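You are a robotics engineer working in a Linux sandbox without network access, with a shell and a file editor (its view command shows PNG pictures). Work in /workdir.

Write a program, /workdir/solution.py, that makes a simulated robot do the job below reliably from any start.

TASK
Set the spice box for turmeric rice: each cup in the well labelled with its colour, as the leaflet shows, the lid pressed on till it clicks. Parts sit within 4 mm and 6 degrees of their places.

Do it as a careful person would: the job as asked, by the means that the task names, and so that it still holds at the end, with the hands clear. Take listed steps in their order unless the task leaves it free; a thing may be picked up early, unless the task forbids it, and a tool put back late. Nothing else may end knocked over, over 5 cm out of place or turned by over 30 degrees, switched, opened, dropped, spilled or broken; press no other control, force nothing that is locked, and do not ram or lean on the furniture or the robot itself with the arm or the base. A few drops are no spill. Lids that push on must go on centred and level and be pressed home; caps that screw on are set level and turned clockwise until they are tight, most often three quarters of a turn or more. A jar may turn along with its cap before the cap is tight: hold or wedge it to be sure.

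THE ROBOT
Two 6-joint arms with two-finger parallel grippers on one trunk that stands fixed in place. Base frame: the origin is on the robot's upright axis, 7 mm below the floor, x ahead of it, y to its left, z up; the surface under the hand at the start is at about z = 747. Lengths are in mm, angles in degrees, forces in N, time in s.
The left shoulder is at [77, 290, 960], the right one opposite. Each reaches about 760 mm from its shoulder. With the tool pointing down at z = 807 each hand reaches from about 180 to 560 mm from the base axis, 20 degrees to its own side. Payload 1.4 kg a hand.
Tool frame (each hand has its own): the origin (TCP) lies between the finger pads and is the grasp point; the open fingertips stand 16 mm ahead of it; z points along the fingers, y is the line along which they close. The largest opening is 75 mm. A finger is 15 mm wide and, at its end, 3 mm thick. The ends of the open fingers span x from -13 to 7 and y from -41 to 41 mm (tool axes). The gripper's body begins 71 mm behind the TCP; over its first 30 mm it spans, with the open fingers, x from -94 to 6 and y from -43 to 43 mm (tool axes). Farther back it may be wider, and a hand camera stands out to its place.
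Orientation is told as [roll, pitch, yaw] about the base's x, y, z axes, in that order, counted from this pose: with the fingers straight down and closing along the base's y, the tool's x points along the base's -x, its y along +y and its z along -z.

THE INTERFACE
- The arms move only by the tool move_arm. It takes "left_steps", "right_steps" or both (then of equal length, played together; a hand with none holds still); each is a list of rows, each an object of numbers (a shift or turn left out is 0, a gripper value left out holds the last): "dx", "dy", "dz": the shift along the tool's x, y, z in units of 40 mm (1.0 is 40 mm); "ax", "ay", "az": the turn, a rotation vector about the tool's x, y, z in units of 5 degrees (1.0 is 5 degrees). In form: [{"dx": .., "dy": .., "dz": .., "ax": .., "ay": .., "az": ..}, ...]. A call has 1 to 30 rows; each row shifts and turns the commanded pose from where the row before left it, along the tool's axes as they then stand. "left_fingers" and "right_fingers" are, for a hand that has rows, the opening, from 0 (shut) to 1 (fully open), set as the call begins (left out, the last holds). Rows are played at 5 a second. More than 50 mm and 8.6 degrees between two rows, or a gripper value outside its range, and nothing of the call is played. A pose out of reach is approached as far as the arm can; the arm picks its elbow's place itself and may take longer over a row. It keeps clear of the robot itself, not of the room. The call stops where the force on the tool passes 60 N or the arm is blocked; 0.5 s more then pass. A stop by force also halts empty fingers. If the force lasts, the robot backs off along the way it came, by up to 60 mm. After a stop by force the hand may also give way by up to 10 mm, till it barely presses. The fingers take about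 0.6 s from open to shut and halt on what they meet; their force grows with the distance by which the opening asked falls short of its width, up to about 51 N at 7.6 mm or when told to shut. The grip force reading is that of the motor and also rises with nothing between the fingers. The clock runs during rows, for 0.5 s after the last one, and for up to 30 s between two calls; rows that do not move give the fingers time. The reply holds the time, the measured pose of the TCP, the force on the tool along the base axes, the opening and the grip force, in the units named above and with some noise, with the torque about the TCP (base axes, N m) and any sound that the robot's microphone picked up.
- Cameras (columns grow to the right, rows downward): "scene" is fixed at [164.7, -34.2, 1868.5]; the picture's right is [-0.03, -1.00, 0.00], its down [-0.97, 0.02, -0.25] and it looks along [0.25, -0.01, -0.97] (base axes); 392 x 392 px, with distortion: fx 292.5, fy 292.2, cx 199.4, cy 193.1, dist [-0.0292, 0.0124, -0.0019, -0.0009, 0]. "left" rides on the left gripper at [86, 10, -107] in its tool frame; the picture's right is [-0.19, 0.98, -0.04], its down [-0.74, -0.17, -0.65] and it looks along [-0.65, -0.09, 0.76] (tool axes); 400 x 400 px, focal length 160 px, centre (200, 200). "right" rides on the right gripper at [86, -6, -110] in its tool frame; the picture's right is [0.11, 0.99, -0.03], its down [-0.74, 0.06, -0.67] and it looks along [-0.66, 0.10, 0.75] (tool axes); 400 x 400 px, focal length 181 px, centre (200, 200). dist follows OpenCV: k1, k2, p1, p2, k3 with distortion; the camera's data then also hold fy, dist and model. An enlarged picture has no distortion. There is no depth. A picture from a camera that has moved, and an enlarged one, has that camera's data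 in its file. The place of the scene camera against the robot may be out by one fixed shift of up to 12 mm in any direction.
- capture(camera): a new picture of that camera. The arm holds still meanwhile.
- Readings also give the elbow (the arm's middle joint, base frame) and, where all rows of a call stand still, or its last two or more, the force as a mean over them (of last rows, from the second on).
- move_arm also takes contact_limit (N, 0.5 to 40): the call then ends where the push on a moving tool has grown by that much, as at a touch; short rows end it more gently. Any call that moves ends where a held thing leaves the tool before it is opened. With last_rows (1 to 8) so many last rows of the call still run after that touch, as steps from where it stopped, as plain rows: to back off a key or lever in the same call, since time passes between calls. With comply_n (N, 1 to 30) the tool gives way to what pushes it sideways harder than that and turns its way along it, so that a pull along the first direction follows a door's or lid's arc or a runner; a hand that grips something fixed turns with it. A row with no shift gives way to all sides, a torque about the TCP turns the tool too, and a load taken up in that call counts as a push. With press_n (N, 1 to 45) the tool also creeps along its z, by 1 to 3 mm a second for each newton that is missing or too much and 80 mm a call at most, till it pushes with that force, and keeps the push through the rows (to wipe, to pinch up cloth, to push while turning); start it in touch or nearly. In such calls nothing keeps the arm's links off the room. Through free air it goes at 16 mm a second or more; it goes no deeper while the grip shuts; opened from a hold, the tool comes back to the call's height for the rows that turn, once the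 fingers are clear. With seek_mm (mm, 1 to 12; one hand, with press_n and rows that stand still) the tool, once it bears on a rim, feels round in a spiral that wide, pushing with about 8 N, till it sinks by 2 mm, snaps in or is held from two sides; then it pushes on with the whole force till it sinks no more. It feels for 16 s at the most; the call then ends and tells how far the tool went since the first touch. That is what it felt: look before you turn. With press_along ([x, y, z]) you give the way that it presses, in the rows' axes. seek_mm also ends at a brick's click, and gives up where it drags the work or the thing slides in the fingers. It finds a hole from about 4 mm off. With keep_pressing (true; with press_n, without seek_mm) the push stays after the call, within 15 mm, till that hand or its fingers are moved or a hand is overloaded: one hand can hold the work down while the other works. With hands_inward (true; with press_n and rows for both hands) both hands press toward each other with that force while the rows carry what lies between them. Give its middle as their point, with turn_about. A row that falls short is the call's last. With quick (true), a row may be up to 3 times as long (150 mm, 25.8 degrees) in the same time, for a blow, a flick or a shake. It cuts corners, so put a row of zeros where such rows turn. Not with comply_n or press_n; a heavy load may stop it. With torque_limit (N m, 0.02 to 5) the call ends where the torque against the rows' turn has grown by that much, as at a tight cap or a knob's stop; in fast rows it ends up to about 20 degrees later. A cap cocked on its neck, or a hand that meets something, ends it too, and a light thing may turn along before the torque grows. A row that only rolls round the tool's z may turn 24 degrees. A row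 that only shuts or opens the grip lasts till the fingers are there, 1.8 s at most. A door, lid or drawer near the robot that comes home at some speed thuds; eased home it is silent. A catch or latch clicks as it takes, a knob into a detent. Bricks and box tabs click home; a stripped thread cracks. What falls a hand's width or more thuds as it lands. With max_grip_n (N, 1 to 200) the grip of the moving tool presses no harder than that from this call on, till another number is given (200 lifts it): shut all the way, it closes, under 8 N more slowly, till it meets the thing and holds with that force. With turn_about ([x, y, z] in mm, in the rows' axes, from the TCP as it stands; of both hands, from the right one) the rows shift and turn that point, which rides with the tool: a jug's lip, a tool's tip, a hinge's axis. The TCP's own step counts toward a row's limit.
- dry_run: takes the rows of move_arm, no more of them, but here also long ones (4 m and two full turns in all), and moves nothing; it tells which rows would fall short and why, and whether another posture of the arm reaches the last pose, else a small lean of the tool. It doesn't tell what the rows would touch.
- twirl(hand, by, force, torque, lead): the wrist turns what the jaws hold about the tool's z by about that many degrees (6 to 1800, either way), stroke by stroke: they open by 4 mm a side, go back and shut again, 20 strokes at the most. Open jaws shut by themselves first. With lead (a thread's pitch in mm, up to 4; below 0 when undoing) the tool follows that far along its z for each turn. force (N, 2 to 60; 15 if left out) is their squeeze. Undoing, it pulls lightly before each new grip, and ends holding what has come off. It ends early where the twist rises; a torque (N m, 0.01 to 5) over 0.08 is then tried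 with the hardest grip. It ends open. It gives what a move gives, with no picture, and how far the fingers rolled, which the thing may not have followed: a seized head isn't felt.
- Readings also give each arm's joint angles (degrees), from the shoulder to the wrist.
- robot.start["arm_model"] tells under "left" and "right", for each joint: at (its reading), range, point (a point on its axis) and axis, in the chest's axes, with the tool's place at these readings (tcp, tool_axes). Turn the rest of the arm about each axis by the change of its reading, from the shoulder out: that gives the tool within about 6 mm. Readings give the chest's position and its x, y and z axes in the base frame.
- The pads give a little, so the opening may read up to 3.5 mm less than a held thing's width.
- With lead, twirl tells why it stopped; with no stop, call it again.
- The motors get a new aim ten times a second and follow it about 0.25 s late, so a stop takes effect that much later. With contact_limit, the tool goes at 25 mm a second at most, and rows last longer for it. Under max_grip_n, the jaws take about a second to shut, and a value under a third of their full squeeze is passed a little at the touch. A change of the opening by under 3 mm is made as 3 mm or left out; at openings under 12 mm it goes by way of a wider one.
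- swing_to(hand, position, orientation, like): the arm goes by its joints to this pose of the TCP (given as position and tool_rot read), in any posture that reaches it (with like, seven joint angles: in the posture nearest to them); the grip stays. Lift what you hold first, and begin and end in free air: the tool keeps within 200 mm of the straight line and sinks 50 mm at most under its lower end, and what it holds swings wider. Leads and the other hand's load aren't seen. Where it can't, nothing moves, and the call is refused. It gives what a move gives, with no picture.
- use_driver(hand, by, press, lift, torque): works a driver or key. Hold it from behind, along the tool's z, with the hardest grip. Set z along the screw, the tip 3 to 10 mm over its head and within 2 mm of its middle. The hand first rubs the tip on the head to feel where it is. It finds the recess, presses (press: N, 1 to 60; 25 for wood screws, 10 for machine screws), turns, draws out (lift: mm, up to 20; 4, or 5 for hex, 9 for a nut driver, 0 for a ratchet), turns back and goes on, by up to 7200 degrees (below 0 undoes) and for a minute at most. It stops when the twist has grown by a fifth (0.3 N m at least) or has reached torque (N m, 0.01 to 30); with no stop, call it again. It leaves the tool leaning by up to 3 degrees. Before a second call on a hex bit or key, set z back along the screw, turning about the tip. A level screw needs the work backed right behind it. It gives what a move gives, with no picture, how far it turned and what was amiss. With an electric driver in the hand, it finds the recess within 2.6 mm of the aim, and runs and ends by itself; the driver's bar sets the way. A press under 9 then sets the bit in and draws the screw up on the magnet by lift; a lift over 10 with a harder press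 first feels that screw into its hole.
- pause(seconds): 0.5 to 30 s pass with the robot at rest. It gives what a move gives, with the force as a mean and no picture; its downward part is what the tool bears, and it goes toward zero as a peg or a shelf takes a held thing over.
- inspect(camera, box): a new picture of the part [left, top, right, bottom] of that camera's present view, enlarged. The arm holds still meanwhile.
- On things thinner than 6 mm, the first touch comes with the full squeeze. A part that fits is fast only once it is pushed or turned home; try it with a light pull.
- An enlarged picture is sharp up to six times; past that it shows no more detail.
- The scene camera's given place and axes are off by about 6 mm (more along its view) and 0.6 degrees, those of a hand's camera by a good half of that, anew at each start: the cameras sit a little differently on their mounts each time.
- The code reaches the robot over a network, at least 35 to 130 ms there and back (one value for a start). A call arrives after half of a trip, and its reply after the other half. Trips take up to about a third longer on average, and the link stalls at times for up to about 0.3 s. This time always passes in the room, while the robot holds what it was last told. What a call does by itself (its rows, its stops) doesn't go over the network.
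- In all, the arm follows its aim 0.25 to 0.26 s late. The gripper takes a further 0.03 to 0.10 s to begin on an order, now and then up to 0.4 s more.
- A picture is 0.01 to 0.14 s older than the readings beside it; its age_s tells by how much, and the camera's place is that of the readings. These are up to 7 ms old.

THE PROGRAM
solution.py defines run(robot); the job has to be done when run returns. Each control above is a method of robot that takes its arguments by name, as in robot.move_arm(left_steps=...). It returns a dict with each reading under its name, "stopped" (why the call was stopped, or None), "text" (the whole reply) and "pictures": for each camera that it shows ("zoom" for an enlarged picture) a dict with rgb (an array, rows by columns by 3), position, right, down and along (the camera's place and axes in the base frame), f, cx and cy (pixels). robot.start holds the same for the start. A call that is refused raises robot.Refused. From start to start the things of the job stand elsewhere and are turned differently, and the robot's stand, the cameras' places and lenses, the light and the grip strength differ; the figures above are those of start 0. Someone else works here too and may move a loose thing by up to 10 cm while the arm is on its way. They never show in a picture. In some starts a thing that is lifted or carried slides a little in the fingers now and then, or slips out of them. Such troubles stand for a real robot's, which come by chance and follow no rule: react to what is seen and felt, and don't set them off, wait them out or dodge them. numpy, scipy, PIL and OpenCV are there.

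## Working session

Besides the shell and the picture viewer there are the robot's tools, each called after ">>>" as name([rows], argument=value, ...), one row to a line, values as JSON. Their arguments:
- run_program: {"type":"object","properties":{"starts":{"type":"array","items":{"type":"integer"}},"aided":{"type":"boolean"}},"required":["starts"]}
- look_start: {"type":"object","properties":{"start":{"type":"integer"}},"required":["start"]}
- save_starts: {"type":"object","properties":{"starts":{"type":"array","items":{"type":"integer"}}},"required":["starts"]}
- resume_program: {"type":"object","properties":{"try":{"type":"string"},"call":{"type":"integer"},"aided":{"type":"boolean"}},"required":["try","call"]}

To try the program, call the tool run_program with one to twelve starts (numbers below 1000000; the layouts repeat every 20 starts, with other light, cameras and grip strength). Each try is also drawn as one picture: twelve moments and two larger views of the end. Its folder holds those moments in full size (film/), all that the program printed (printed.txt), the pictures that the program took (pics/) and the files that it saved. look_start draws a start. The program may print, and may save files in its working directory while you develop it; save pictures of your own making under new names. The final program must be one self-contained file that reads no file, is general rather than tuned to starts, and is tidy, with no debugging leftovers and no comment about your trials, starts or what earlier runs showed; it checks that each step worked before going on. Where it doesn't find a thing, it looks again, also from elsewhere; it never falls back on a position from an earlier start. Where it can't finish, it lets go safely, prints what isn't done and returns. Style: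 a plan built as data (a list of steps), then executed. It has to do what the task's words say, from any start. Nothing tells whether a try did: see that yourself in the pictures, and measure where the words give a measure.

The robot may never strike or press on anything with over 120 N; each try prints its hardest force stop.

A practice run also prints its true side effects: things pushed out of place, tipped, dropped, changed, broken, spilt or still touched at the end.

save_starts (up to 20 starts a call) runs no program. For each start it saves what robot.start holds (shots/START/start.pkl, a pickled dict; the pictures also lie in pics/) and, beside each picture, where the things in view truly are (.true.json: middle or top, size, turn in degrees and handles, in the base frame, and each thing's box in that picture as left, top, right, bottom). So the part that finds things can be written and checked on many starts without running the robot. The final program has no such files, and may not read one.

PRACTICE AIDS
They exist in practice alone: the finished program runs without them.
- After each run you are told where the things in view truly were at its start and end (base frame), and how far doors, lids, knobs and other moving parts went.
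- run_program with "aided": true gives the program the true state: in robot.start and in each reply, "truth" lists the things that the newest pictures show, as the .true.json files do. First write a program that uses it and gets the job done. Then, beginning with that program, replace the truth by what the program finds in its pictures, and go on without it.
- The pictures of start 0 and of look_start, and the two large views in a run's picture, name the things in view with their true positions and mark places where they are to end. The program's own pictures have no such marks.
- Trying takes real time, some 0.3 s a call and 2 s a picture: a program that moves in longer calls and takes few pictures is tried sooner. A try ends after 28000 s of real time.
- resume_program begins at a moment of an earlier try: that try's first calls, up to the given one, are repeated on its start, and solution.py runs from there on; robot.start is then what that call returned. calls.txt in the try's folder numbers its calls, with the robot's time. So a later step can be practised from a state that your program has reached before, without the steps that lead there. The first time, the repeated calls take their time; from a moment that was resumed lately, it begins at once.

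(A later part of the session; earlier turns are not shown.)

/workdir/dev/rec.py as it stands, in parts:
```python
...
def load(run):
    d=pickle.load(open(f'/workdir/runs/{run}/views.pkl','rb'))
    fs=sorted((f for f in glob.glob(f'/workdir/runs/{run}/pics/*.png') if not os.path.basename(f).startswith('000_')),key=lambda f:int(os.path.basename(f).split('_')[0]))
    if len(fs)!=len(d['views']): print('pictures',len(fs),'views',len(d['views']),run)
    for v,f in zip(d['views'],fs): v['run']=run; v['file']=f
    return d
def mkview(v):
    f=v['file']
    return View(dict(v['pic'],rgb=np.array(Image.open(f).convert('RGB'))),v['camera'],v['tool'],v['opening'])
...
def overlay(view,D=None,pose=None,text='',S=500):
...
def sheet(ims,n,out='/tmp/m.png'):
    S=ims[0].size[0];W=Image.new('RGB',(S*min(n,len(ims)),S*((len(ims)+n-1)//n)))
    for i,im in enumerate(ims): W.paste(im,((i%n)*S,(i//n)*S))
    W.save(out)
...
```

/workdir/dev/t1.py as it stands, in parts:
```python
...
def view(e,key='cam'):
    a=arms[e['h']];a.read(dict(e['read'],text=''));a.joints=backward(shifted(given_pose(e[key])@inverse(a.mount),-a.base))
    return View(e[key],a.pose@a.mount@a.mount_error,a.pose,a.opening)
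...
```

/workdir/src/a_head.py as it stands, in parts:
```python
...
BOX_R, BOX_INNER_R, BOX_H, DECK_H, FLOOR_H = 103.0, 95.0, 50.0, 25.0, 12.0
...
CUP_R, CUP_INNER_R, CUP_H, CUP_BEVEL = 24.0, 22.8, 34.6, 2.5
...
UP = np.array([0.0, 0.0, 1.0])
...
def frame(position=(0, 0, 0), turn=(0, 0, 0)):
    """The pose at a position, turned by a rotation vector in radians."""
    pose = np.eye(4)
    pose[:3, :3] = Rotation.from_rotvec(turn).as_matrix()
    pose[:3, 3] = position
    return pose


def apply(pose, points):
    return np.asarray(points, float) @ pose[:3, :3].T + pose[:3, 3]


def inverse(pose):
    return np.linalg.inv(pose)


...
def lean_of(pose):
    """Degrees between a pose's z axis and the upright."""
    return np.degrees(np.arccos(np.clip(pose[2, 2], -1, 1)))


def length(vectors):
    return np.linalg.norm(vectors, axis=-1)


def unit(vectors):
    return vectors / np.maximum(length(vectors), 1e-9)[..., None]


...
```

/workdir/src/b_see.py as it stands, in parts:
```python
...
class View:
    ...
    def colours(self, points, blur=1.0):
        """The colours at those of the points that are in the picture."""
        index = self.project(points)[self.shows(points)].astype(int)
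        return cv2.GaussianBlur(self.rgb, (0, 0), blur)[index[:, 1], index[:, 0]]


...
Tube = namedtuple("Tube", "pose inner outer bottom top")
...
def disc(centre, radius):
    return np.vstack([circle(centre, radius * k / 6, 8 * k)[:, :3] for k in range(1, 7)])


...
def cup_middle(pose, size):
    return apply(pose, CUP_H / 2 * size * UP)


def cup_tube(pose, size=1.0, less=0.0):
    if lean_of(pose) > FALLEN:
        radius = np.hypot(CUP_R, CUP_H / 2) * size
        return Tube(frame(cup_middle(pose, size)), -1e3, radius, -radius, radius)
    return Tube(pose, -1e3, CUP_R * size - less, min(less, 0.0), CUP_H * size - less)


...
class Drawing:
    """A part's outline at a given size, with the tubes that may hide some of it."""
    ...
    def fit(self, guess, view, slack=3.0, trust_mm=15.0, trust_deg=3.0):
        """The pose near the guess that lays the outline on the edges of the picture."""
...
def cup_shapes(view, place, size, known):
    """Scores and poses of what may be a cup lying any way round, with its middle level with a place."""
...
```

```bash
cd /workdir/dev && cat > t15.py <<'E'
from rec import *
import time
def face(view,pose,size):
    eye=apply(inverse(pose),view.eye)/size
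    z=CUP_H-2 if eye[2]>CUP_H/2 else 0
    pts=apply(pose,size*disc(z*UP,.7*CUP_R))
    c=view.colours(pts,.8);c2=view.colours(pts,3)
    if len(c)<10: return ''
    m=c.mean(0)+2
    return 'ang %.0f hue %s tex %.3f'%(np.degrees(np.arcsin(unit(eye-z*UP)[2])),np.log(m[:2]/m[1:]),np.median(np.abs(np.log((c.mean(1)+5)/(c2.mean(1)+5)))))
ims=[]
for run in sys.argv[1:]:
    for v in load(run)['views']:
        if 'tile' not in v or v['spice']+' cup' not in v['truth']: continue
        t0=time.time();view=mkview(v);size=v['size'];T=v['truth'][v['spice']+' cup']
        known=[cup_tube(frame(x['centre'],(np.radians(x['tilt']),0,0))@frame(-CUP_H/2*size*UP),size) for n,x in v['truth'].items() if n.endswith(' cup') and x is not T]
        box=v['box']
        cover=known+[Tube(box,BOX_INNER_R*size,BOX_R*size,0,BOX_H*size),Tube(box,-1e3,BOX_R*size,0,DECK_H*size-.5)]
        G=sorted((g for z in (25,45,65) for g in cup_shapes(view,v['tile']+z*UP,size,known)),key=lambda g:-g[0])[:24]
        D=Drawing(cup_outline,size,cover)
        F=[D.fit(g[1],view,2.5,15,20) for g in G]
        ok=[length(np.cross(unit(cup_middle(f.pose,size)-view.eye),T['centre']-view.eye))<16 for f in F]
        k=int(np.argmax([f.support*min(1,f.count/90) for f in F]));f=F[k]
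        print(run[-3:],v['spice'][:4],'tilt',T['tilt'],'got %.0f'%lean_of(f.pose),'rank',k,'sup %.2f/%d'%(f.support,f.count),(cup_middle(f.pose,size)-T['centre']).round(),'false %.2f'%max([0]+[x.support*min(1,x.count/90) for x,o in zip(F,ok) if not o]),face(view,f.pose,size))
        if abs(lean_of(f.pose)-T['tilt'])>12 or not ok[k]: ims.append(overlay(view,D,f.pose,run[-3:]+v['spice'],300))
print(time.time()-t0)
sheet(ims[:15],5)
E
python3 t15.py 021_start102 021_start103 021_start109 021_start105 | sed 's/  */ /g'
```

```text
102 turm tilt 90 got 41 rank 10 sup 0.69/188 [ -5. -52. -6.] false 0.69 ang 2 hue [0.04 0.01] tex 0.008
102 turm tilt 90 got 42 rank 16 sup 0.71/188 [ 4. -52. -14.] false 0.71 ang 1 hue [0.04 0.01] tex 0.008
102 urad tilt 90 got 85 rank 16 sup 0.53/156 [41. 23. 25.] false 0.53 ang 2 hue [0.01 0.04] tex 0.106
102 urad tilt 90 got 44 rank 0 sup 0.57/173 [-45. 71. 11.] false 0.57 ang 5 hue [0.01 0.03] tex 0.201
102 must tilt 38 got 138 rank 14 sup 0.63/123 [-7. 7. -1.] false 0.57 ang -34 hue [ 0.07 -0. ] tex 0.135
102 must tilt 38 got 140 rank 16 sup 0.62/121 [-7. 11. 4.] false 0.56 ang -36 hue [0.03 0.01] tex 0.120
102 curr tilt 0 got 177 rank 1 sup 0.80/124 [-9. 6. 10.] false 0.00 ang -75 hue [-0.7 0.86] tex 0.050
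102 curr tilt 0 got 0 rank 8 sup 0.69/183 [-8. 4. 3.] false 0.00 ang 72 hue [-0.7 0.86] tex 0.046
102 chil tilt 180 got 149 rank 11 sup 0.73/92 [ 4. 4. -5.] false 0.50 ang -77 hue [-0.03 -0.04] tex 0.006
102 chil tilt 180 got 1 rank 18 sup 0.56/136 [-8. 7. -0.] false 0.47 ang 69 hue [-0.02 -0.04] tex 0.007
102 cumi tilt 27 got 154 rank 14 sup 0.66/102 [-13. 18. 32.] false 0.51 ang -80 hue [0.11 0.1 ] tex 0.032
102 cumi tilt 27 got 27 rank 0 sup 0.63/187 [-6. 6. 2.] false 0.52 ang 38 hue [0.28 0.45] tex 0.078
102 pean tilt 95 got 58 rank 15 sup 0.73/169 [ 13. -43. -7.] false 0.73 ang 2 hue [-0.27 0.03] tex 0.025
102 pean tilt 95 got 58 rank 5 sup 0.63/165 [ -2. -49. -2.] false 0.63 ang 0 hue [-0.18 0.05] tex 0.017
103 turm tilt 90 got 157 rank 5 sup 0.54/105 [-27. -55. -2.] false 0.54 ang -82 hue [0.82 0.01] tex 0.015
103 turm tilt 90 got 165 rank 3 sup 0.60/107 [-28. -56. 14.] false 0.60 ang -82 hue [ 1.24 -0.07] tex 0.019
103 urad tilt 90 got 91 rank 23 sup 0.83/106 [-2. 7. -2.] false 0.54 ang 1 hue [0.03 0.11] tex 0.058
103 urad tilt 90 got 91 rank 1 sup 0.88/105 [-2. 9. -1.] false 0.58 ang -1 hue [0.03 0.07] tex 0.008
103 must tilt 0 got 150 rank 10 sup 0.71/126 [-5. 1. 9.] false 0.00 ang -73 hue [0.18 0.12] tex 0.174
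103 must tilt 0 got 177 rank 8 sup 0.74/125 [-12. 5. 10.] false 0.00 ang -75 hue [0.17 0.12] tex 0.149
103 curr tilt 180 got 0 rank 9 sup 0.70/183 [-8. 6. -0.] false 0.00 ang 70 hue [0.02 0.1 ] tex 0.006
103 curr tilt 180 got 174 rank 16 sup 0.69/123 [-9. 10. 11.] false 0.55 ang -74 hue [0.02 0.1 ] tex 0.006
103 chil tilt 38 got 39 rank 15 sup 0.68/184 [-5. 6. 4.] false 0.50 ang 66 hue [ 1.24 -0.09] tex 0.010
103 chil tilt 38 got 39 rank 17 sup 0.79/185 [-5. 5. 4.] false 0.47 ang 62 hue [ 1.24 -0.09] tex 0.013
103 cumi tilt 0 got 0 rank 13 sup 0.84/144 [-6. 6. 1.] false 0.44 ang 56 hue [0.32 0.45] tex 0.093
103 cumi tilt 0 got 0 rank 4 sup 0.95/186 [-5. 5. 0.] false 0.58 ang 58 hue [0.32 0.44] tex 0.092
103 pean tilt 0 got 0 rank 0 sup 0.65/133 [-8. 8. 3.] false 0.50 ang 58 hue [0.44 0.16] tex 0.102
103 pean tilt 0 got 0 rank 0 sup 0.75/142 [-4. 7. 3.] false 0.51 ang 60 hue [0.44 0.16] tex 0.093
109 turm tilt 90 got 91 rank 5 sup 0.66/188 [ 3. 13. -2.] false 0.65 ang 16 hue [0.38 1.43] tex 0.019
109 turm tilt 90 got 91 rank 3 sup 0.68/188 [ 3. 11. -3.] false 0.63 ang 13 hue [0.38 1.33] tex 0.017
109 urad tilt 90 got 19 rank 8 sup 0.56/135 [-61. -21. -7.] false 0.56 ang 79 hue [0.32 0.08] tex 0.170
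109 urad tilt 90 got 90 rank 0 sup 0.73/188 [ 1. 11. -2.] false 0.60 ang 20 hue [0.14 0.07] tex 0.056
109 must tilt 0 got 0 rank 5 sup 0.86/185 [-5. 10. 2.] false 0.47 ang 68 hue [ 0.22 -0. ] tex 0.193
109 must tilt 0 got 168 rank 0 sup 0.57/101 [-6. 11. 12.] false 0.50 ang -82 hue [ 0.21 -0.01] tex 0.226
109 curr tilt 90 got 0 rank 0 sup 0.00/0 [-115. -100. 1.] false 0.00 
109 curr tilt 90 got 91 rank 22 sup 0.91/137 [-10. 5. 2.] false 0.47 ang -8 hue [0.06 0.04] tex 0.061
109 chil tilt 140 got 139 rank 13 sup 0.97/129 [-4. 10. 1.] false 0.33 ang -62 hue [ 0. -0.] tex 0.002
109 chil tilt 140 got 139 rank 12 sup 0.97/125 [-2. 12. 2.] false 0.00 ang -62 hue [0. 0.] tex 0.001
109 cumi tilt 180 got 179 rank 3 sup 0.67/133 [-2. 8. 3.] false 0.57 ang -63 hue [0.15 0.01] tex 0.003
109 cumi tilt 180 got 156 rank 10 sup 0.79/84 [ 3. 12. 1.] false 0.52 ang -84 hue [0.14 0.01] tex 0.004
109 pean tilt 180 got 1 rank 12 sup 0.54/113 [-4. 12. 1.] false 0.45 ang 55 hue [ 0.08 -0.02] tex 0.006
109 pean tilt 180 got 128 rank 11 sup 0.67/105 [ 85. -23. 13.] false 0.67 ang 5 hue [0.2 0.14] tex 0.042
105 turm tilt 180 got 86 rank 4 sup 0.65/138 [-65. -28. 32.] false 0.65 ang -0 hue [-0.01 0. ] tex 0.123
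105 turm tilt 180 got 83 rank 21 sup 0.65/188 [14. 8. 33.] false 0.65 ang 0 hue [0.08 0. ] tex 0.066
105 urad tilt 0 got 71 rank 5 sup 0.65/188 [-40. 33. -31.] false 0.65 ang 0 hue [ 0.08 -0. ] tex 0.081
105 urad tilt 0 got 70 rank 1 sup 0.63/184 [-64. 19. 19.] false 0.63 ang 1 hue [ 0.08 -0. ] tex 0.037
105 must tilt 0 got 0 rank 17 sup 0.88/184 [-8. 13. 3.] false 0.48 ang 71 hue [ 0.21 -0. ] tex 0.201
105 must tilt 0 got 0 rank 18 sup 0.95/182 [-8. 12. 3.] false 0.62 ang 74 hue [ 0.21 -0. ] tex 0.187
105 curr tilt 180 got 0 rank 8 sup 0.79/183 [-5. 11. 2.] false 0.00 ang 71 hue [ 0.06 -0.03] tex 0.003
105 curr tilt 180 got 0 rank 2 sup 0.65/170 [-5. 11. 2.] false 0.56 ang 61 hue [ 0.07 -0.02] tex 0.007
105 chil tilt 42 got 42 rank 12 sup 0.85/164 [-2. 11. 3.] false 0.61 ang 47 hue [ 1.66 -0.2 ] tex 0.028
105 chil tilt 42 got 59 rank 5 sup 0.64/187 [16. 2. 7.] false 0.64 ang 44 hue [ 1.53 -0.18] tex 0.032
105 cumi tilt 79 got 66 rank 2 sup 0.49/105 [-4. 4. 29.] false 0.45 ang 4 hue [0.19 0.03] tex 0.016
105 cumi tilt 79 got 79 rank 17 sup 0.79/119 [-0. 14. 4.] false 0.47 ang -4 hue [0.19 0. ] tex 0.106
2.317347526550293
```

View /tmp/m.png

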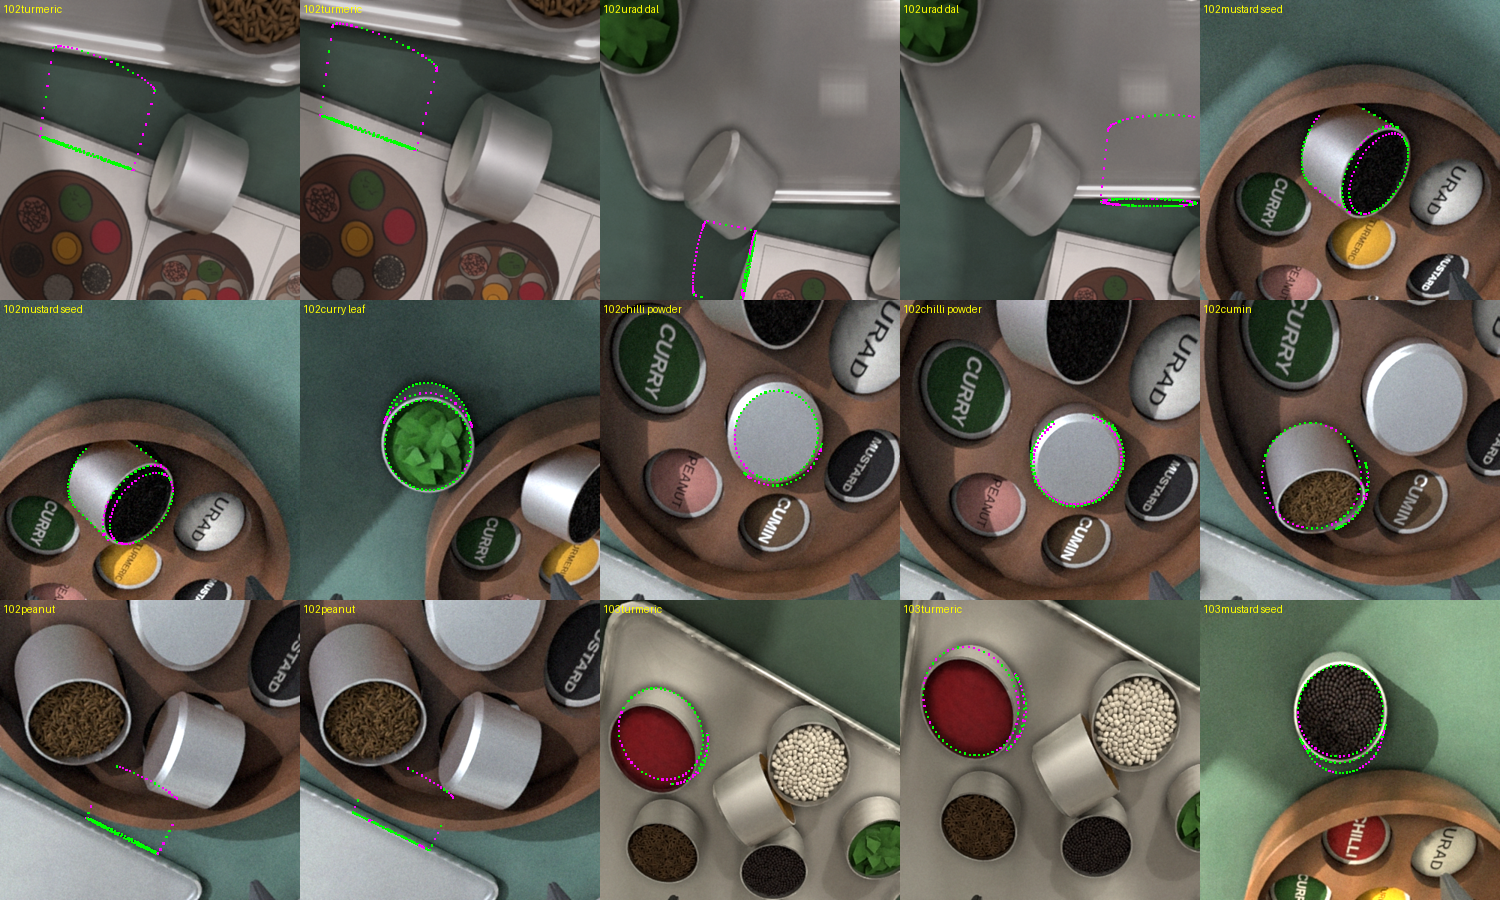

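```bash
cd /workdir && ls && wc -l src/*.py && cat build.sh && cat src/a_head.py src/b_see.py
```

```text
__pycache__
build.sh
dev
mont.py
pics
runs
shots
solution.py
src
src_bak_0104a
src_bak_0104b
start0
tab.py
  127 src/a_head.py
  459 src/b_see.py
  314 src/c_arm.py
  314 src/d_scene.py
  157 src/e_reach.py
  317 src/f_skills.py
   80 src/g_plan.py
 1768 total
#!/bin/bash
# build.sh [extra files appended]
cd /workdir; cat src/[a-z]_*.py > dev/sol.py; cat dev/sol.py "$@" > solution.py; python3 -m py_compile solution.py
"""Set the spice box: seven cups into their labelled wells, then the lid pressed on till it clicks.

The hand cameras do all the finding. Drawings of the parts are fitted to the edges in their
pictures, the box serves as a gauge for the arms' joint offsets, and every grasp and every
insertion is steered by where the parts are seen to be just then. Lengths are in mm.
"""
from collections import namedtuple
from functools import partial

import cv2
import numpy as np
from scipy.optimize import least_squares, linear_sum_assignment
from scipy.spatial.transform import Rotation

# The leaflet's panels 2 to 5.
LEAFLET = (("turmeric",), ("urad dal", "mustard seed"), ("curry leaf", "chilli powder"),
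           ("cumin", "peanut"))
SPICES = [spice for panel in LEAFLET for spice in panel]

# Colours against a neutral surface beside them: log(red/green), log(green/blue), log(brightness).
LABEL_COLOURS = {
    "turmeric": (0.27, 1.5, 0.0), "urad dal": (0.0, 0.02, 0.3), "mustard seed": (0.05, 0.0, -1.2),
    "curry leaf": (-0.5, 0.57, -0.8), "chilli powder": (1.1, 0.15, -0.6),
    "cumin": (0.22, 0.36, -0.6), "peanut": (0.37, 0.13, -0.2)}
SPICE_COLOURS = {
    "turmeric": (0.34, 2.3, 0.0), "urad dal": (0.03, 0.05, 0.2), "mustard seed": (0.16, 0.02, -1.6),
    "curry leaf": (-0.7, 0.9, -0.9), "chilli powder": (1.4, 0.2, -0.6),
    "cumin": (0.3, 0.5, -0.8), "peanut": (0.46, 0.15, -0.3)}

# The parts' proportions, heights from each part's foot. Their common size is measured.
BOX_R, BOX_INNER_R, BOX_H, DECK_H, FLOOR_H = 103.0, 95.0, 50.0, 25.0, 12.0
WELL_R, WELL_PITCH, LABEL_R, LABEL_BORDER_R = 24.9, 63.6, 20.2, 23.8
CUP_R, CUP_INNER_R, CUP_H, CUP_BEVEL = 24.0, 22.8, 34.6, 2.5
LID_R, LID_INNER_R, LIP_H, LID_H, KNOB_R, KNOB_H = 103.0, 85.0, 5.5, 13.5, 15.0, 43.5
WELLS = np.array([[WELL_PITCH * np.cos(a), WELL_PITCH * np.sin(a), FLOOR_H]
                  for a in np.radians(np.arange(0, 360, 60))] + [[0.0, 0.0, FLOOR_H]])

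FALLEN = 15.0  # degrees of lean from which a cup no longer stands
ROUGH_TABLE_Z = 745.0
UP = np.array([0.0, 0.0, 1.0])


class Trouble(Exception):
    """A step did not work out."""


# ---------------------------------------------------------------- poses (4 x 4 matrices)

def frame(position=(0, 0, 0), turn=(0, 0, 0)):
    """The pose at a position, turned by a rotation vector in radians."""
    pose = np.eye(4)
    pose[:3, :3] = Rotation.from_rotvec(turn).as_matrix()
    pose[:3, 3] = position
    return pose


def apply(pose, points):
    return np.asarray(points, float) @ pose[:3, :3].T + pose[:3, 3]


def inverse(pose):
    return np.linalg.inv(pose)


def shifted(pose, shift):
    moved = pose.copy()
    moved[..., :3, 3] += shift
    return moved


def at_position(pose, position):
    return shifted(pose, position - pose[:3, 3])


def at_height(pose, z):
    moved = pose.copy()
    moved[..., 2, 3] = z
    return moved


def turn_between(first, second):
    """The rotation vector, in base axes, that turns the first pose into the second."""
    return Rotation.from_matrix(second[:3, :3] @ first[:3, :3].T).as_rotvec()


def lean_of(pose):
    """Degrees between a pose's z axis and the upright."""
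    return np.degrees(np.arccos(np.clip(pose[2, 2], -1, 1)))


def length(vectors):
    return np.linalg.norm(vectors, axis=-1)


def unit(vectors):
    return vectors / np.maximum(length(vectors), 1e-9)[..., None]


def level(heading):
    """The level unit vector with this heading in radians."""
    return np.stack([np.cos(heading), np.sin(heading), np.zeros_like(heading)], axis=-1)


def wrapped(angle):
    return (angle + np.pi) % (2 * np.pi) - np.pi


def on_level(eye, points, z):
    """Where the lines of sight to some points meet a height."""
    return eye + (points - eye) * (z - eye[2]) / (points[..., 2:] - eye[2])


def from_axes(position, x, z):
    pose = np.zeros(x.shape[:-1] + (4, 4))
    pose[..., :3, :3] = np.stack([x, np.cross(z, x), z], axis=-1)
    pose[..., :3, 3] = position
    pose[..., 3, 3] = 1
    return pose


def tool_pose(position, heading, tilt):
    """Tool poses with level jaws and the fingers tilted from straight down toward a heading."""
    heading, tilt = np.broadcast_arrays(np.asarray(heading, float), np.asarray(tilt, float))
    ahead, sin, cos = level(heading), np.sin(tilt)[..., None], np.cos(tilt)[..., None]
    return from_axes(position, -cos * ahead - sin * UP, sin * ahead - cos * UP)


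# ---------------------------------------------------------------- pictures

class View:
    """One picture of a hand camera, with the pose that the camera had."""

    def __init__(self, picture, camera, tool, opening):
        self.rgb = np.asarray(picture["rgb"], np.float32)
        self.size = self.rgb.shape[0]
        self.focal, self.centre = picture["f"], np.array([picture["cx"], picture["cy"]])
        self.camera, self.eye, self.tool, self.opening = camera, camera[:3, 3], tool, opening
        self.log = np.log(cv2.GaussianBlur(self.rgb, (0, 0), 0.7) + 12)
        self.open = np.ones(self.rgb.shape[:2], np.float32)
        for corners in gripper_hulls(opening):
            pixels = np.clip(self.project(apply(tool, corners)), -2e4, 2e4).astype(np.int32)
            cv2.fillConvexPoly(self.open, cv2.convexHull(pixels), 0)

    def local(self, points):
        local = (points - self.eye) @ self.camera[:3, :3]
        local[..., 2] = np.maximum(local[..., 2], 1.0)
        return local

    def project(self, points):
        local = self.local(points)
        return self.centre + self.focal * local[..., :2] / local[..., 2:]

    def shows(self, points):
        """Which points lie in the picture and are not behind the hand's own gripper."""
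        pixels = self.project(points)
        inside = ((pixels > 3) & (pixels < self.size - 3)).all(axis=-1)
        index = np.clip(pixels, 0, self.size - 1).astype(int)
        in_hand = (np.abs(apply(inverse(self.tool), points)) < (35, self.opening / 2 + 3, 30)).all(axis=-1)
        return inside & (in_hand | (self.open[index[..., 1], index[..., 0]] > 0))

    def colours(self, points, blur=1.0):
        """The colours at those of the points that are in the picture."""
        index = self.project(points)[self.shows(points)].astype(int)
        return cv2.GaussianBlur(self.rgb, (0, 0), blur)[index[:, 1], index[:, 0]]


def gripper_hulls(opening):
    """Corners, in the tool frame, of convex pieces that cover the fingers and the body."""
    sections = [(19, -5, 5), (-7, -22, 11), (-45, -55, 25), (-75, -94, 34)]
    hulls = [[(x, y, z) for x in (8, -94) for y in (-55, 55) for z in (-60, -150)]]
    for side in (-1, 1):
        for pair in zip(sections, sections[1:]):
            hulls.append([(x, side * (opening / 2 + y), z) for z, back, thickness in pair
                          for x in (8, back) for y in (-1, thickness)])
    return hulls


def sample(image, pixels):
    grid = (pixels - 0.5).astype(np.float32)
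    return cv2.remap(image, grid[..., 0], grid[..., 1], cv2.INTER_CUBIC,
                     borderMode=cv2.BORDER_REPLICATE)


def tint(colour, neutral):
    """A colour against a neutral one, in the terms of LABEL_COLOURS and SPICE_COLOURS."""
    red, green, blue = (colour / neutral) + 0.03
    return np.log([red / green, green / blue, (red + green + blue) / 3])


def mismatch(seen, palette):
    """How far a tint is from each spice's colour."""
    return length((seen - np.array([palette[spice] for spice in SPICES])) * (1.0, 0.7, 0.27))


# ---------------------------------------------------------------- drawings of the parts
# An edge sample is a row: point, tangent, outward direction, the weights of the log colour
# channels that rise outward across it (all zero: any change counts), and curvature.

ANY, TO_PALE, TO_WOOD = np.zeros(3), np.array([0.0, 0.3, 0.7]), np.array([1.5, -1.5, 0.0])
Tube = namedtuple("Tube", "pose inner outer bottom top")


def circle(centre, radius, count, rise=ANY):
    outward = level((np.arange(count) + 0.5) * 2 * np.pi / count)
    return np.hstack([centre + radius * outward, np.cross(UP, outward), outward,
                      np.tile(np.r_[rise, 1 / radius], (count, 1))])


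def disc(centre, radius):
    return np.vstack([circle(centre, radius * k / 6, 8 * k)[:, :3] for k in range(1, 7)])


def facing(edges, eye):
    return ((eye - edges[:, :3]) * edges[:, 6:9]).sum(axis=1) > 0


def near_side(edges, eye):
    return edges[facing(edges, eye)]


def far_side(edges, eye):
    return edges[~facing(edges, eye)]


def hidden(points, eye, tubes):
    """Which points have one of the tubes between them and the eye."""
    blocked = np.zeros(len(points), bool)
    for tube in tubes:
        into = inverse(tube.pose)
        start = apply(into, points)
        ray = apply(into, eye) - start
        rise = np.where(np.abs(ray[:, 2]) < 1e-6, 1e-6, ray[:, 2])
        ends = np.clip([(tube.bottom - start[:, 2]) / rise, (tube.top - start[:, 2]) / rise], 0, 1)
        first, last = ends.min(axis=0), ends.max(axis=0)
        nearest = -(start[:, :2] * ray[:, :2]).sum(axis=1) / (length(ray[:, :2]) ** 2 + 1e-9)
        radii = np.array([length(start[:, :2] + t[:, None] * ray[:, :2])
                          for t in (first, last, np.clip(nearest, first, last))])
        blocked |= (last > first) & (radii[2] < tube.outer) & (radii.max(axis=0) > tube.inner)
    return blocked


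def well_wall(well):
    return Tube(frame(well), WELL_R - 0.8, 1e4, 1.0, DECK_H - FLOOR_H)


BOX_WALL = Tube(frame(), BOX_INNER_R - 1.5, BOX_R, 0.0, BOX_H)


def shell_outline(eye):
    """The edges of the box that look the same however it is turned."""
    return np.vstack([far_side(circle((BOX_H - 0.8) * UP, BOX_R, 160, -TO_WOOD), eye),
                      near_side(circle(3.5 * UP, BOX_R, 120, -TO_WOOD), eye),
                      circle(BOX_H * UP, BOX_INNER_R, 160)])


def cup_middle(pose, size):
    return apply(pose, CUP_H / 2 * size * UP)


def cup_tube(pose, size=1.0, less=0.0):
    if lean_of(pose) > FALLEN:
        radius = np.hypot(CUP_R, CUP_H / 2) * size
        return Tube(frame(cup_middle(pose, size)), -1e3, radius, -radius, radius)
    return Tube(pose, -1e3, CUP_R * size - less, min(less, 0.0), CUP_H * size - less)


def lid_tubes(pose, size):
    return [Tube(pose, LID_INNER_R * size - 1, LID_R * size + 1, 0.0, LID_H * size + 1),
            Tube(pose, -1e3, KNOB_R * size + 1, LIP_H * size, KNOB_H * size)]


def inside_outline(eye, feet):
    """The edges in the box: the rims of cups that stand at these feet, and the other wells."""
    parts = [rim_outline(eye, foot) for foot in feet]
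    for well in (well for well in WELLS if all(length(well - foot) > WELL_R for foot in feet)):
        label = np.vstack([circle(well, LABEL_R, 32, TO_PALE),
                           circle(well, LABEL_BORDER_R, 32, -TO_PALE)])
        border = np.tile(label[32:, :3], (2, 1))
        parts += [label[~hidden(border, eye, [well_wall(well)])],
                  circle(well + (DECK_H - FLOOR_H) * UP, WELL_R, 48)]
    edges = np.vstack(parts)
    cover = [BOX_WALL] + [cup_tube(frame(foot), less=0.1) for foot in feet]
    return edges[~hidden(edges[:, :3], eye, cover)]


def box_outline(eye, feet):
    return np.vstack([shell_outline(eye), inside_outline(eye, feet)])


def rim_outline(eye, foot):
    top = foot + CUP_H * UP
    return np.vstack([circle(top, CUP_INNER_R, 48, TO_PALE), far_side(circle(top, CUP_R, 24, -TO_PALE), eye)])


def cup_outline(eye):
    rim, heel = circle(CUP_H * UP, CUP_R, 72), circle(CUP_BEVEL * UP, CUP_R, 60)
    if eye[2] > CUP_H:
        parts = [circle(CUP_H * UP, CUP_INNER_R, 72, TO_PALE), rim, near_side(heel, eye)]
    else:
        sole = circle(0 * UP, CUP_R - CUP_BEVEL, 60)
        parts = [near_side(rim, eye), near_side(heel, eye), sole if eye[2] < 0 else near_side(sole, eye)]
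    spread = np.arccos(CUP_R / max(length(eye[:2]), CUP_R))
    for outward in level(np.arctan2(eye[1], eye[0]) + np.array([-spread, spread])):
        parts.append([np.r_[CUP_R * outward + z * UP, UP, outward, ANY, 0.0]
                      for z in np.linspace(3, CUP_H - 3, 8)])
    return np.vstack(parts)


def lid_outline(eye):
    return np.vstack([far_side(circle((LID_H - 0.8) * UP, LID_R, 160, -TO_WOOD), eye),
                      near_side(circle(LIP_H * UP, LID_R, 160, -TO_WOOD), eye),
                      circle(LID_H * UP, LID_INNER_R, 160, np.array([0.8, 0.0, 0.0]))])


# ---------------------------------------------------------------- fitting a drawing to pictures

Fit = namedtuple("Fit", "pose support count")
Edges = namedtuple("Edges", "points stretches normals rises")


class Drawing:
    """A part's outline at a given size, with the tubes that may hide some of it."""

    def __init__(self, outline, size, cover=()):
        self.outline, self.size, self.cover = outline, size, cover
        self.spare_pixels, self.spare_mm = (0.8, 0.0) if outline is cup_outline else (1.3, 0.9)

    def edges(self, pose, view):
        """The edge samples that the view would show with the part at this pose."""
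        rows = self.outline(apply(inverse(pose), view.eye) / self.size)
        points = apply(pose, rows[:, :3] * self.size)
        pixels = view.project(points)
        keep = view.shows(points) & ~hidden(points, view.eye, self.cover)
        rows, points, pixels = rows[keep], points[keep], pixels[keep]
        along, outward = (view.project(points + 0.1 * rows[:, k:k + 3] @ pose[:3, :3].T) - pixels
                          for k in (3, 6))
        normals = unit(along[:, ::-1] * (1, -1))
        normals *= np.where((normals * outward).sum(axis=1) < 0, -1, 1)[:, None]
        runs = (np.maximum(view.local(points)[:, 2:] / view.focal, 0.5) * np.arange(-4, 5))[..., None]
        arcs = runs * rows[:, None, 3:6] - runs ** 2 / 2 * rows[:, None, 12:] * rows[:, None, 6:9]
        return Edges(points, view.project(points[:, None] + arcs @ pose[:3, :3].T), normals, rows[:, 9:12])

    def agreement(self, pose, view, shifts=np.zeros((1, 2)), blur=1.0):
        """How well the picture's edges run along the outline, for each shift of it in the picture."""
        edges = self.edges(pose, view)
        if len(edges.points) < 10:
            return np.zeros(len(shifts))
        image = cv2.GaussianBlur(view.log, (0, 0), blur)
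        pixels, step = edges.stretches[:, 4:5] + shifts, blur * edges.normals[:, None]
        across, along = (sample(image, pixels + way) - sample(image, pixels - way)
                         for way in (step, step[..., ::-1] * (1, -1)))
        right_way = np.where(strength(across, edges.rises) > 0, 1.0, 0.3)
        across, along = length(across) ** 2, length(along) ** 2
        return (right_way * (across - along) / (across + along + 0.04 ** 2)).mean(axis=0)

    def slide(self, pose, view, reach):
        """The pose shifted across the line of sight, by up to reach, to where it fits best."""
        mm_per_pixel = max(view.local(pose[:3, 3])[2], 80) / view.focal
        step = max(1.0, reach / mm_per_pixel / 18)
        ticks = np.arange(-18, 19) * step
        shifts = np.stack(np.meshgrid(ticks, ticks), axis=-1).reshape(-1, 2)
        shifts = shifts[length(shifts) * mm_per_pixel <= reach]
        best = shifts[self.agreement(pose, view, shifts, max(1.0, 0.7 * step)).argmax()]
        return shifted(pose, view.camera[:3, :2] @ best * mm_per_pixel)

    def matches(self, pose, view, slack):
        """Rows of point, pixels per mm across its edge, offset of the edge found, weight, spread."""
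        edges = self.edges(pose, view)
        if not len(edges.points):
            return np.zeros((0, 9))
        local = view.local(edges.points)
        spread = np.clip(slack * view.focal / local[:, 2], 0.9, 14)
        ticks = np.arange(-2.5 * spread.max() - 1, 2.5 * spread.max() + 1.1, 0.5)
        across = edges.normals[:, None] * ticks[:, None]
        profiles = np.array([sample(view.log, edges.stretches[:, k, None] + across) for k in range(9)])
        changes = profiles[:, :, 2:] - profiles[:, :, :-2]
        slope = strength(changes.mean(axis=0), edges.rises)
        before, here, after, ticks = slope[:, :-2], slope[:, 1:-1], slope[:, 2:], ticks[2:-2]
        clarity = here / (0.6 * length(changes.std(axis=0))[:, 1:-1] + 0.003)
        weights = np.clip((clarity - 0.6) / 1.2, 0, 1) * ((here > before) & (here >= after))
        merit = weights * np.clip(here, 0.02, 0.15) ** 0.5 * np.exp(-0.5 * (ticks / spread[:, None]) ** 2)
        best = np.arange(len(merit)), merit.argmax(axis=1)
        bend = np.minimum(before[best] - 2 * here[best] + after[best], -1e-6)
        offset = ticks[best[1]] + np.clip(0.25 * (before[best] - after[best]) / bend, -0.5, 0.5)
        weight = weights[best]
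        sideways = -(edges.normals * local[:, :2]).sum(axis=1, keepdims=True) / local[:, 2:]
        gain = np.hstack([edges.normals, sideways]) * view.focal / local[:, 2:]
        return np.column_stack([edges.points, gain @ view.camera[:3, :3].T, offset, weight, spread])

    def fit(self, guess, view, slack=3.0, trust_mm=15.0, trust_deg=3.0):
        """The pose near the guess that lays the outline on the edges of the picture."""
        pose = guess
        prior = np.r_[np.ones(3) / trust_mm, np.ones(3) / np.radians(trust_deg)] ** 2
        for tolerance in np.r_[slack, np.geomspace(slack, 0.35, 8)]:
            found = self.matches(pose, view, tolerance)
            if len(found) < 20:
                return Fit(guess, 0.0, 0)
            gain, (offset, weight, spread) = found[:, 3:6], found[:, 6:].T
            jacobian = np.hstack([gain, np.cross(found[:, :3] - pose[:3, 3], gain)])
            strayed = np.r_[pose[:3, 3] - guess[:3, 3], turn_between(guess, pose)]
            step = np.zeros(6)
            for _ in range(5):
                say = weight ** 2 / (spread ** 2 + 4 * (offset - jacobian @ step) ** 2)
                step = np.linalg.solve((jacobian.T * say) @ jacobian + np.diag(prior),
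                                       jacobian.T @ (say * offset) - prior * strayed)
            pose = frame(pose[:3, 3] + step[:3], step[3:]) @ shifted(pose, -pose[:3, 3])
        on_edge = np.abs(offset) < np.maximum(self.spare_pixels * spread, self.spare_mm * length(gain))
        return Fit(pose, (on_edge * np.minimum(2 * weight, 1)).mean(), len(found))

    def locate(self, guess, view, reach, trust_deg=3.0, sunk=0):
        """The best fit of a part that may be up to reach away from the guess, or have sunk so far."""
        slid = self.slide(guess, view, reach)
        ray = slid[:3, 3] - view.eye
        on_its_level = shifted(slid, ray * (guess - slid)[2, 3] / ray[2])
        starts = [guess, slid] + [shifted(on_its_level, k * reach * unit(ray)) for k in (-0.4, 0, 0.4)]
        starts += [shifted(guess, -mm * UP) for mm in range(5, sunk + 1, 5)]
        return best_of(self.fit(start, view, 2.5, 15.0, trust_deg) for start in starts)


def strength(change, rises):
    signed = (change * rises[:, None]).sum(axis=-1)
    return np.where(rises.any(axis=1)[:, None], signed, 0.6 * length(change))


def best_of(fits):
    return max(fits, key=lambda fit: fit.support, default=Fit(None, 0.0, 0))


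# ---------------------------------------------------------------- searching a picture

def table_grid(z, cell):
    """Points that cover the working area at one height."""
    x, y = np.meshgrid(np.arange(200, 860, cell), np.arange(-760, 760, cell), indexing="ij")
    return np.stack([x, y, np.full(x.shape, z)], axis=-1).astype(float)


def hues_from_above(view, grid):
    """Hue at each grid point less the table's, which is the prevailing green, and where it shows."""
    pixels = view.project(grid)
    shown = view.shows(grid)
    log = np.log(np.maximum(sample(cv2.GaussianBlur(view.rgb, (0, 0), 1.2), pixels), 0) + 2)
    hue = log[..., :2] - log[..., 1:]
    if shown.sum() < 100:
        return hue, np.zeros_like(shown)
    greenest = hue[shown][hue[shown][:, 0] <= np.percentile(hue[shown][:, 0], 45)]
    return hue - np.median(greenest, axis=0), shown


def ring_kernel(inner, outer, cell):
    """A kernel that averages over a ring, and each of its cells' angle."""
    ticks = np.arange(-int(outer / cell) - 1, int(outer / cell) + 2) * cell
    x, y = np.meshgrid(ticks, ticks, indexing="ij")
    ring = np.clip(np.minimum(np.hypot(x, y) - inner, outer - np.hypot(x, y)) / cell + 0.5, 0, 1)
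    return (ring / ring.sum()).astype(np.float32), np.arctan2(y, x)


def correlate(image, kernel):
    return cv2.filter2D(image.astype(np.float32), -1, kernel.astype(np.float32),
                        borderType=cv2.BORDER_CONSTANT)


def peaks(score, grid, least, apart, most):
    """The best-scoring grid points, best first."""
    score, found = score.copy(), []
    while len(found) < most and score.max() > least:
        found.append(grid[np.unravel_index(score.argmax(), score.shape)])
        score[length(grid - found[-1]) < apart] = least
    return found


def wooden_rounds(view, z, hollow):
    """Likely middles of the lid (a wooden ring with table inside) or of the box (no table inside)."""
    grid = table_grid(z, 4)
    hue, shown = hues_from_above(view, grid)

    def share(mask, inner, outer):
        return correlate(mask, ring_kernel(inner, outer, 4)[0])

    scores = []
    for redder in (0.25, 0.36, 0.52):
        wood = np.clip(3 * (hue[..., 0] / redder - 0.85), 0, 1) * shown
        inside = ((length(hue) < 0.55 * redder) == hollow) * shown
        scores += [share(wood, 85 * k, 103 * k) * share(inside, 25 * k, 78 * k)
                   * (1 - share(wood, 112 * k, 135 * k)) for k in (0.85, 0.95, 1.05, 1.15)]
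    return peaks(np.max(scores, axis=0), grid, 0.3, 110, 2)


def edge_field(view, grid):
    """How the edges run at each grid point: cosine and sine of twice their angle, by their strength."""
    above = cv2.GaussianBlur(sample(view.log, view.project(grid)), (0, 0), 0.6)
    along_x, along_y = np.gradient(above, axis=(0, 1))
    weight = view.shows(grid) / ((along_x ** 2 + along_y ** 2).sum(axis=-1) + 0.004)
    return (along_x ** 2 - along_y ** 2).sum(axis=-1) * weight, 2 * (along_x * along_y).sum(axis=-1) * weight


def small_rounds(view, z, size):
    """Likely middles of cup rims: places ringed by edges that all face them."""
    cell = 1.25
    grid = table_grid(z, cell)
    straight, slanted = edge_field(view, grid)
    scores = []
    for radius in CUP_INNER_R * size * np.array([0.94, 1.0, 1.06]):
        ring, angle = ring_kernel(radius - 1.6, radius + 1.6, cell)
        scores.append(correlate(straight, ring * np.cos(2 * angle))
                      + correlate(slanted, ring * np.sin(2 * angle)))
    return peaks(np.max(scores, axis=0), grid, 0.33, 1.5 * CUP_R * size, 16)


def cup_shapes(view, place, size, known):
    """Scores and poses of what may be a cup lying any way round, with its middle level with a place."""
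    cell = 1.5
    grid = place + cell * np.mgrid[-60:61, -60:61, :1][..., 0].transpose(1, 2, 0)
    beyond = on_level(view.eye, grid, place[2] - 2 * CUP_H).reshape(-1, 3)
    fields = np.array(edge_field(view, grid)) * ~hidden(beyond, view.eye, known).reshape(grid.shape[:2])
    found = []
    for lean in np.radians(np.arange(0, 181, 15)):
        for heading in np.linspace(0, 2 * np.pi, 1 + int(24 * np.sin(lean)), endpoint=False):
            pose = frame(place, lean * level(heading)) @ frame(-CUP_H / 2 * size * UP)
            rows = cup_outline(apply(inverse(pose), view.eye) / size)
            here, on = (on_level(view.eye, apply(pose, size * rows[:, :3] + mm * rows[:, 3:6]), place[2])
                        for mm in (0, 0.1))
            twice = 2 * np.arctan2((on - here)[:, 0], -(on - here)[:, 1])
            cells = np.clip(np.round((here - place)[:, :2] / cell), -35, 35).astype(int) + 35
            score = 0
            for field, values in zip(fields, (np.cos(twice), np.sin(twice))):
                kernel = np.zeros((71, 71))
                np.add.at(kernel, tuple(cells.T), values / len(rows))
                score = score + correlate(field, kernel)
            best = grid[np.unravel_index(score.argmax(), score.shape)]
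            found.append((score.max(), shifted(pose, best - place)))
    return found


def bare_table(view, z, cell):
    """Which cells of the table's grid this view shows as bare table."""
    hue, shown = hues_from_above(view, table_grid(z, cell))
    return shown & (length(hue) < 0.15)


def fit_round(drawing, view, top_middle, height):
    """Fit a large round part from no more than a rough idea of where its top is."""
    guesses = [frame(view.eye + (top_middle - view.eye) * farther - height * drawing.size * UP)
               for farther in (0.88, 0.96, 1.04, 1.13)]
    return best_of(drawing.fit(drawing.slide(guess, view, 45), view, 8, 40, 5) for guess in guesses)


def fit_unknown_box(view, top_middle, size, feet, cover):
    """Fit the box, however it is turned."""
    pose = fit_round(Drawing(shell_outline, size, cover), view, top_middle, BOX_H).pose
    inside, whole = (Drawing(partial(outline, feet=feet), size, cover)
                     for outline in (inside_outline, box_outline))
    angles = np.radians(np.arange(0, 360 if len(feet) else 60, 2))
    turned = [pose @ frame(turn=angle * UP) for angle in angles]
    turned.sort(key=lambda guess: -inside.agreement(guess, view, blur=1.5)[0])
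    return best_of(whole.fit(guess, view, 4) for guess in turned[:3])


def label_tints(view, box, size):
    """The tint of each well's label against the labels' white borders."""
    eye = apply(inverse(box), view.eye) / size
    faces, borders = [], []
    for well in WELLS:
        for points, into in ((disc(well, LABEL_R - 2), faces),
                             (circle(well, LABEL_R + 1.8, 48)[:, :3], borders)):
            points = points[~hidden(points, eye, [well_wall(well), BOX_WALL])]
            into.append(view.colours(apply(box, points * size), 0.5))
    if min(len(face) for face in faces) < 15:
        return None
    white = np.vstack(borders).mean(axis=0)
    return [tint(np.median(face, axis=0), white) for face in faces]


def spice_tint(view, cup, size, cover=()):
    """The tint of what is in a cup against the cup's steel."""
    eye = apply(inverse(cup), view.eye) / size
    filling = disc((CUP_H - 2) * UP, 0.7 * CUP_R)
    wall = apply(cup, size * np.vstack([near_side(circle(z * UP, CUP_R, 48), eye)[:, :3]
                                        for z in CUP_H - np.array([2, 5, 8, 11])]))
    rim = apply(cup, size * circle(CUP_H * UP, CUP_R - 0.5, 24)[:, :3])
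    spice = view.colours(apply(cup, size * filling))
    steel = view.colours(np.vstack([wall[~hidden(wall, view.eye, cover)], rim]))
    if len(spice) < 40 or len(steel) < 10:
        return None
    return tint(spice.mean(axis=0), np.maximum(np.median(steel, axis=0), 1))
```

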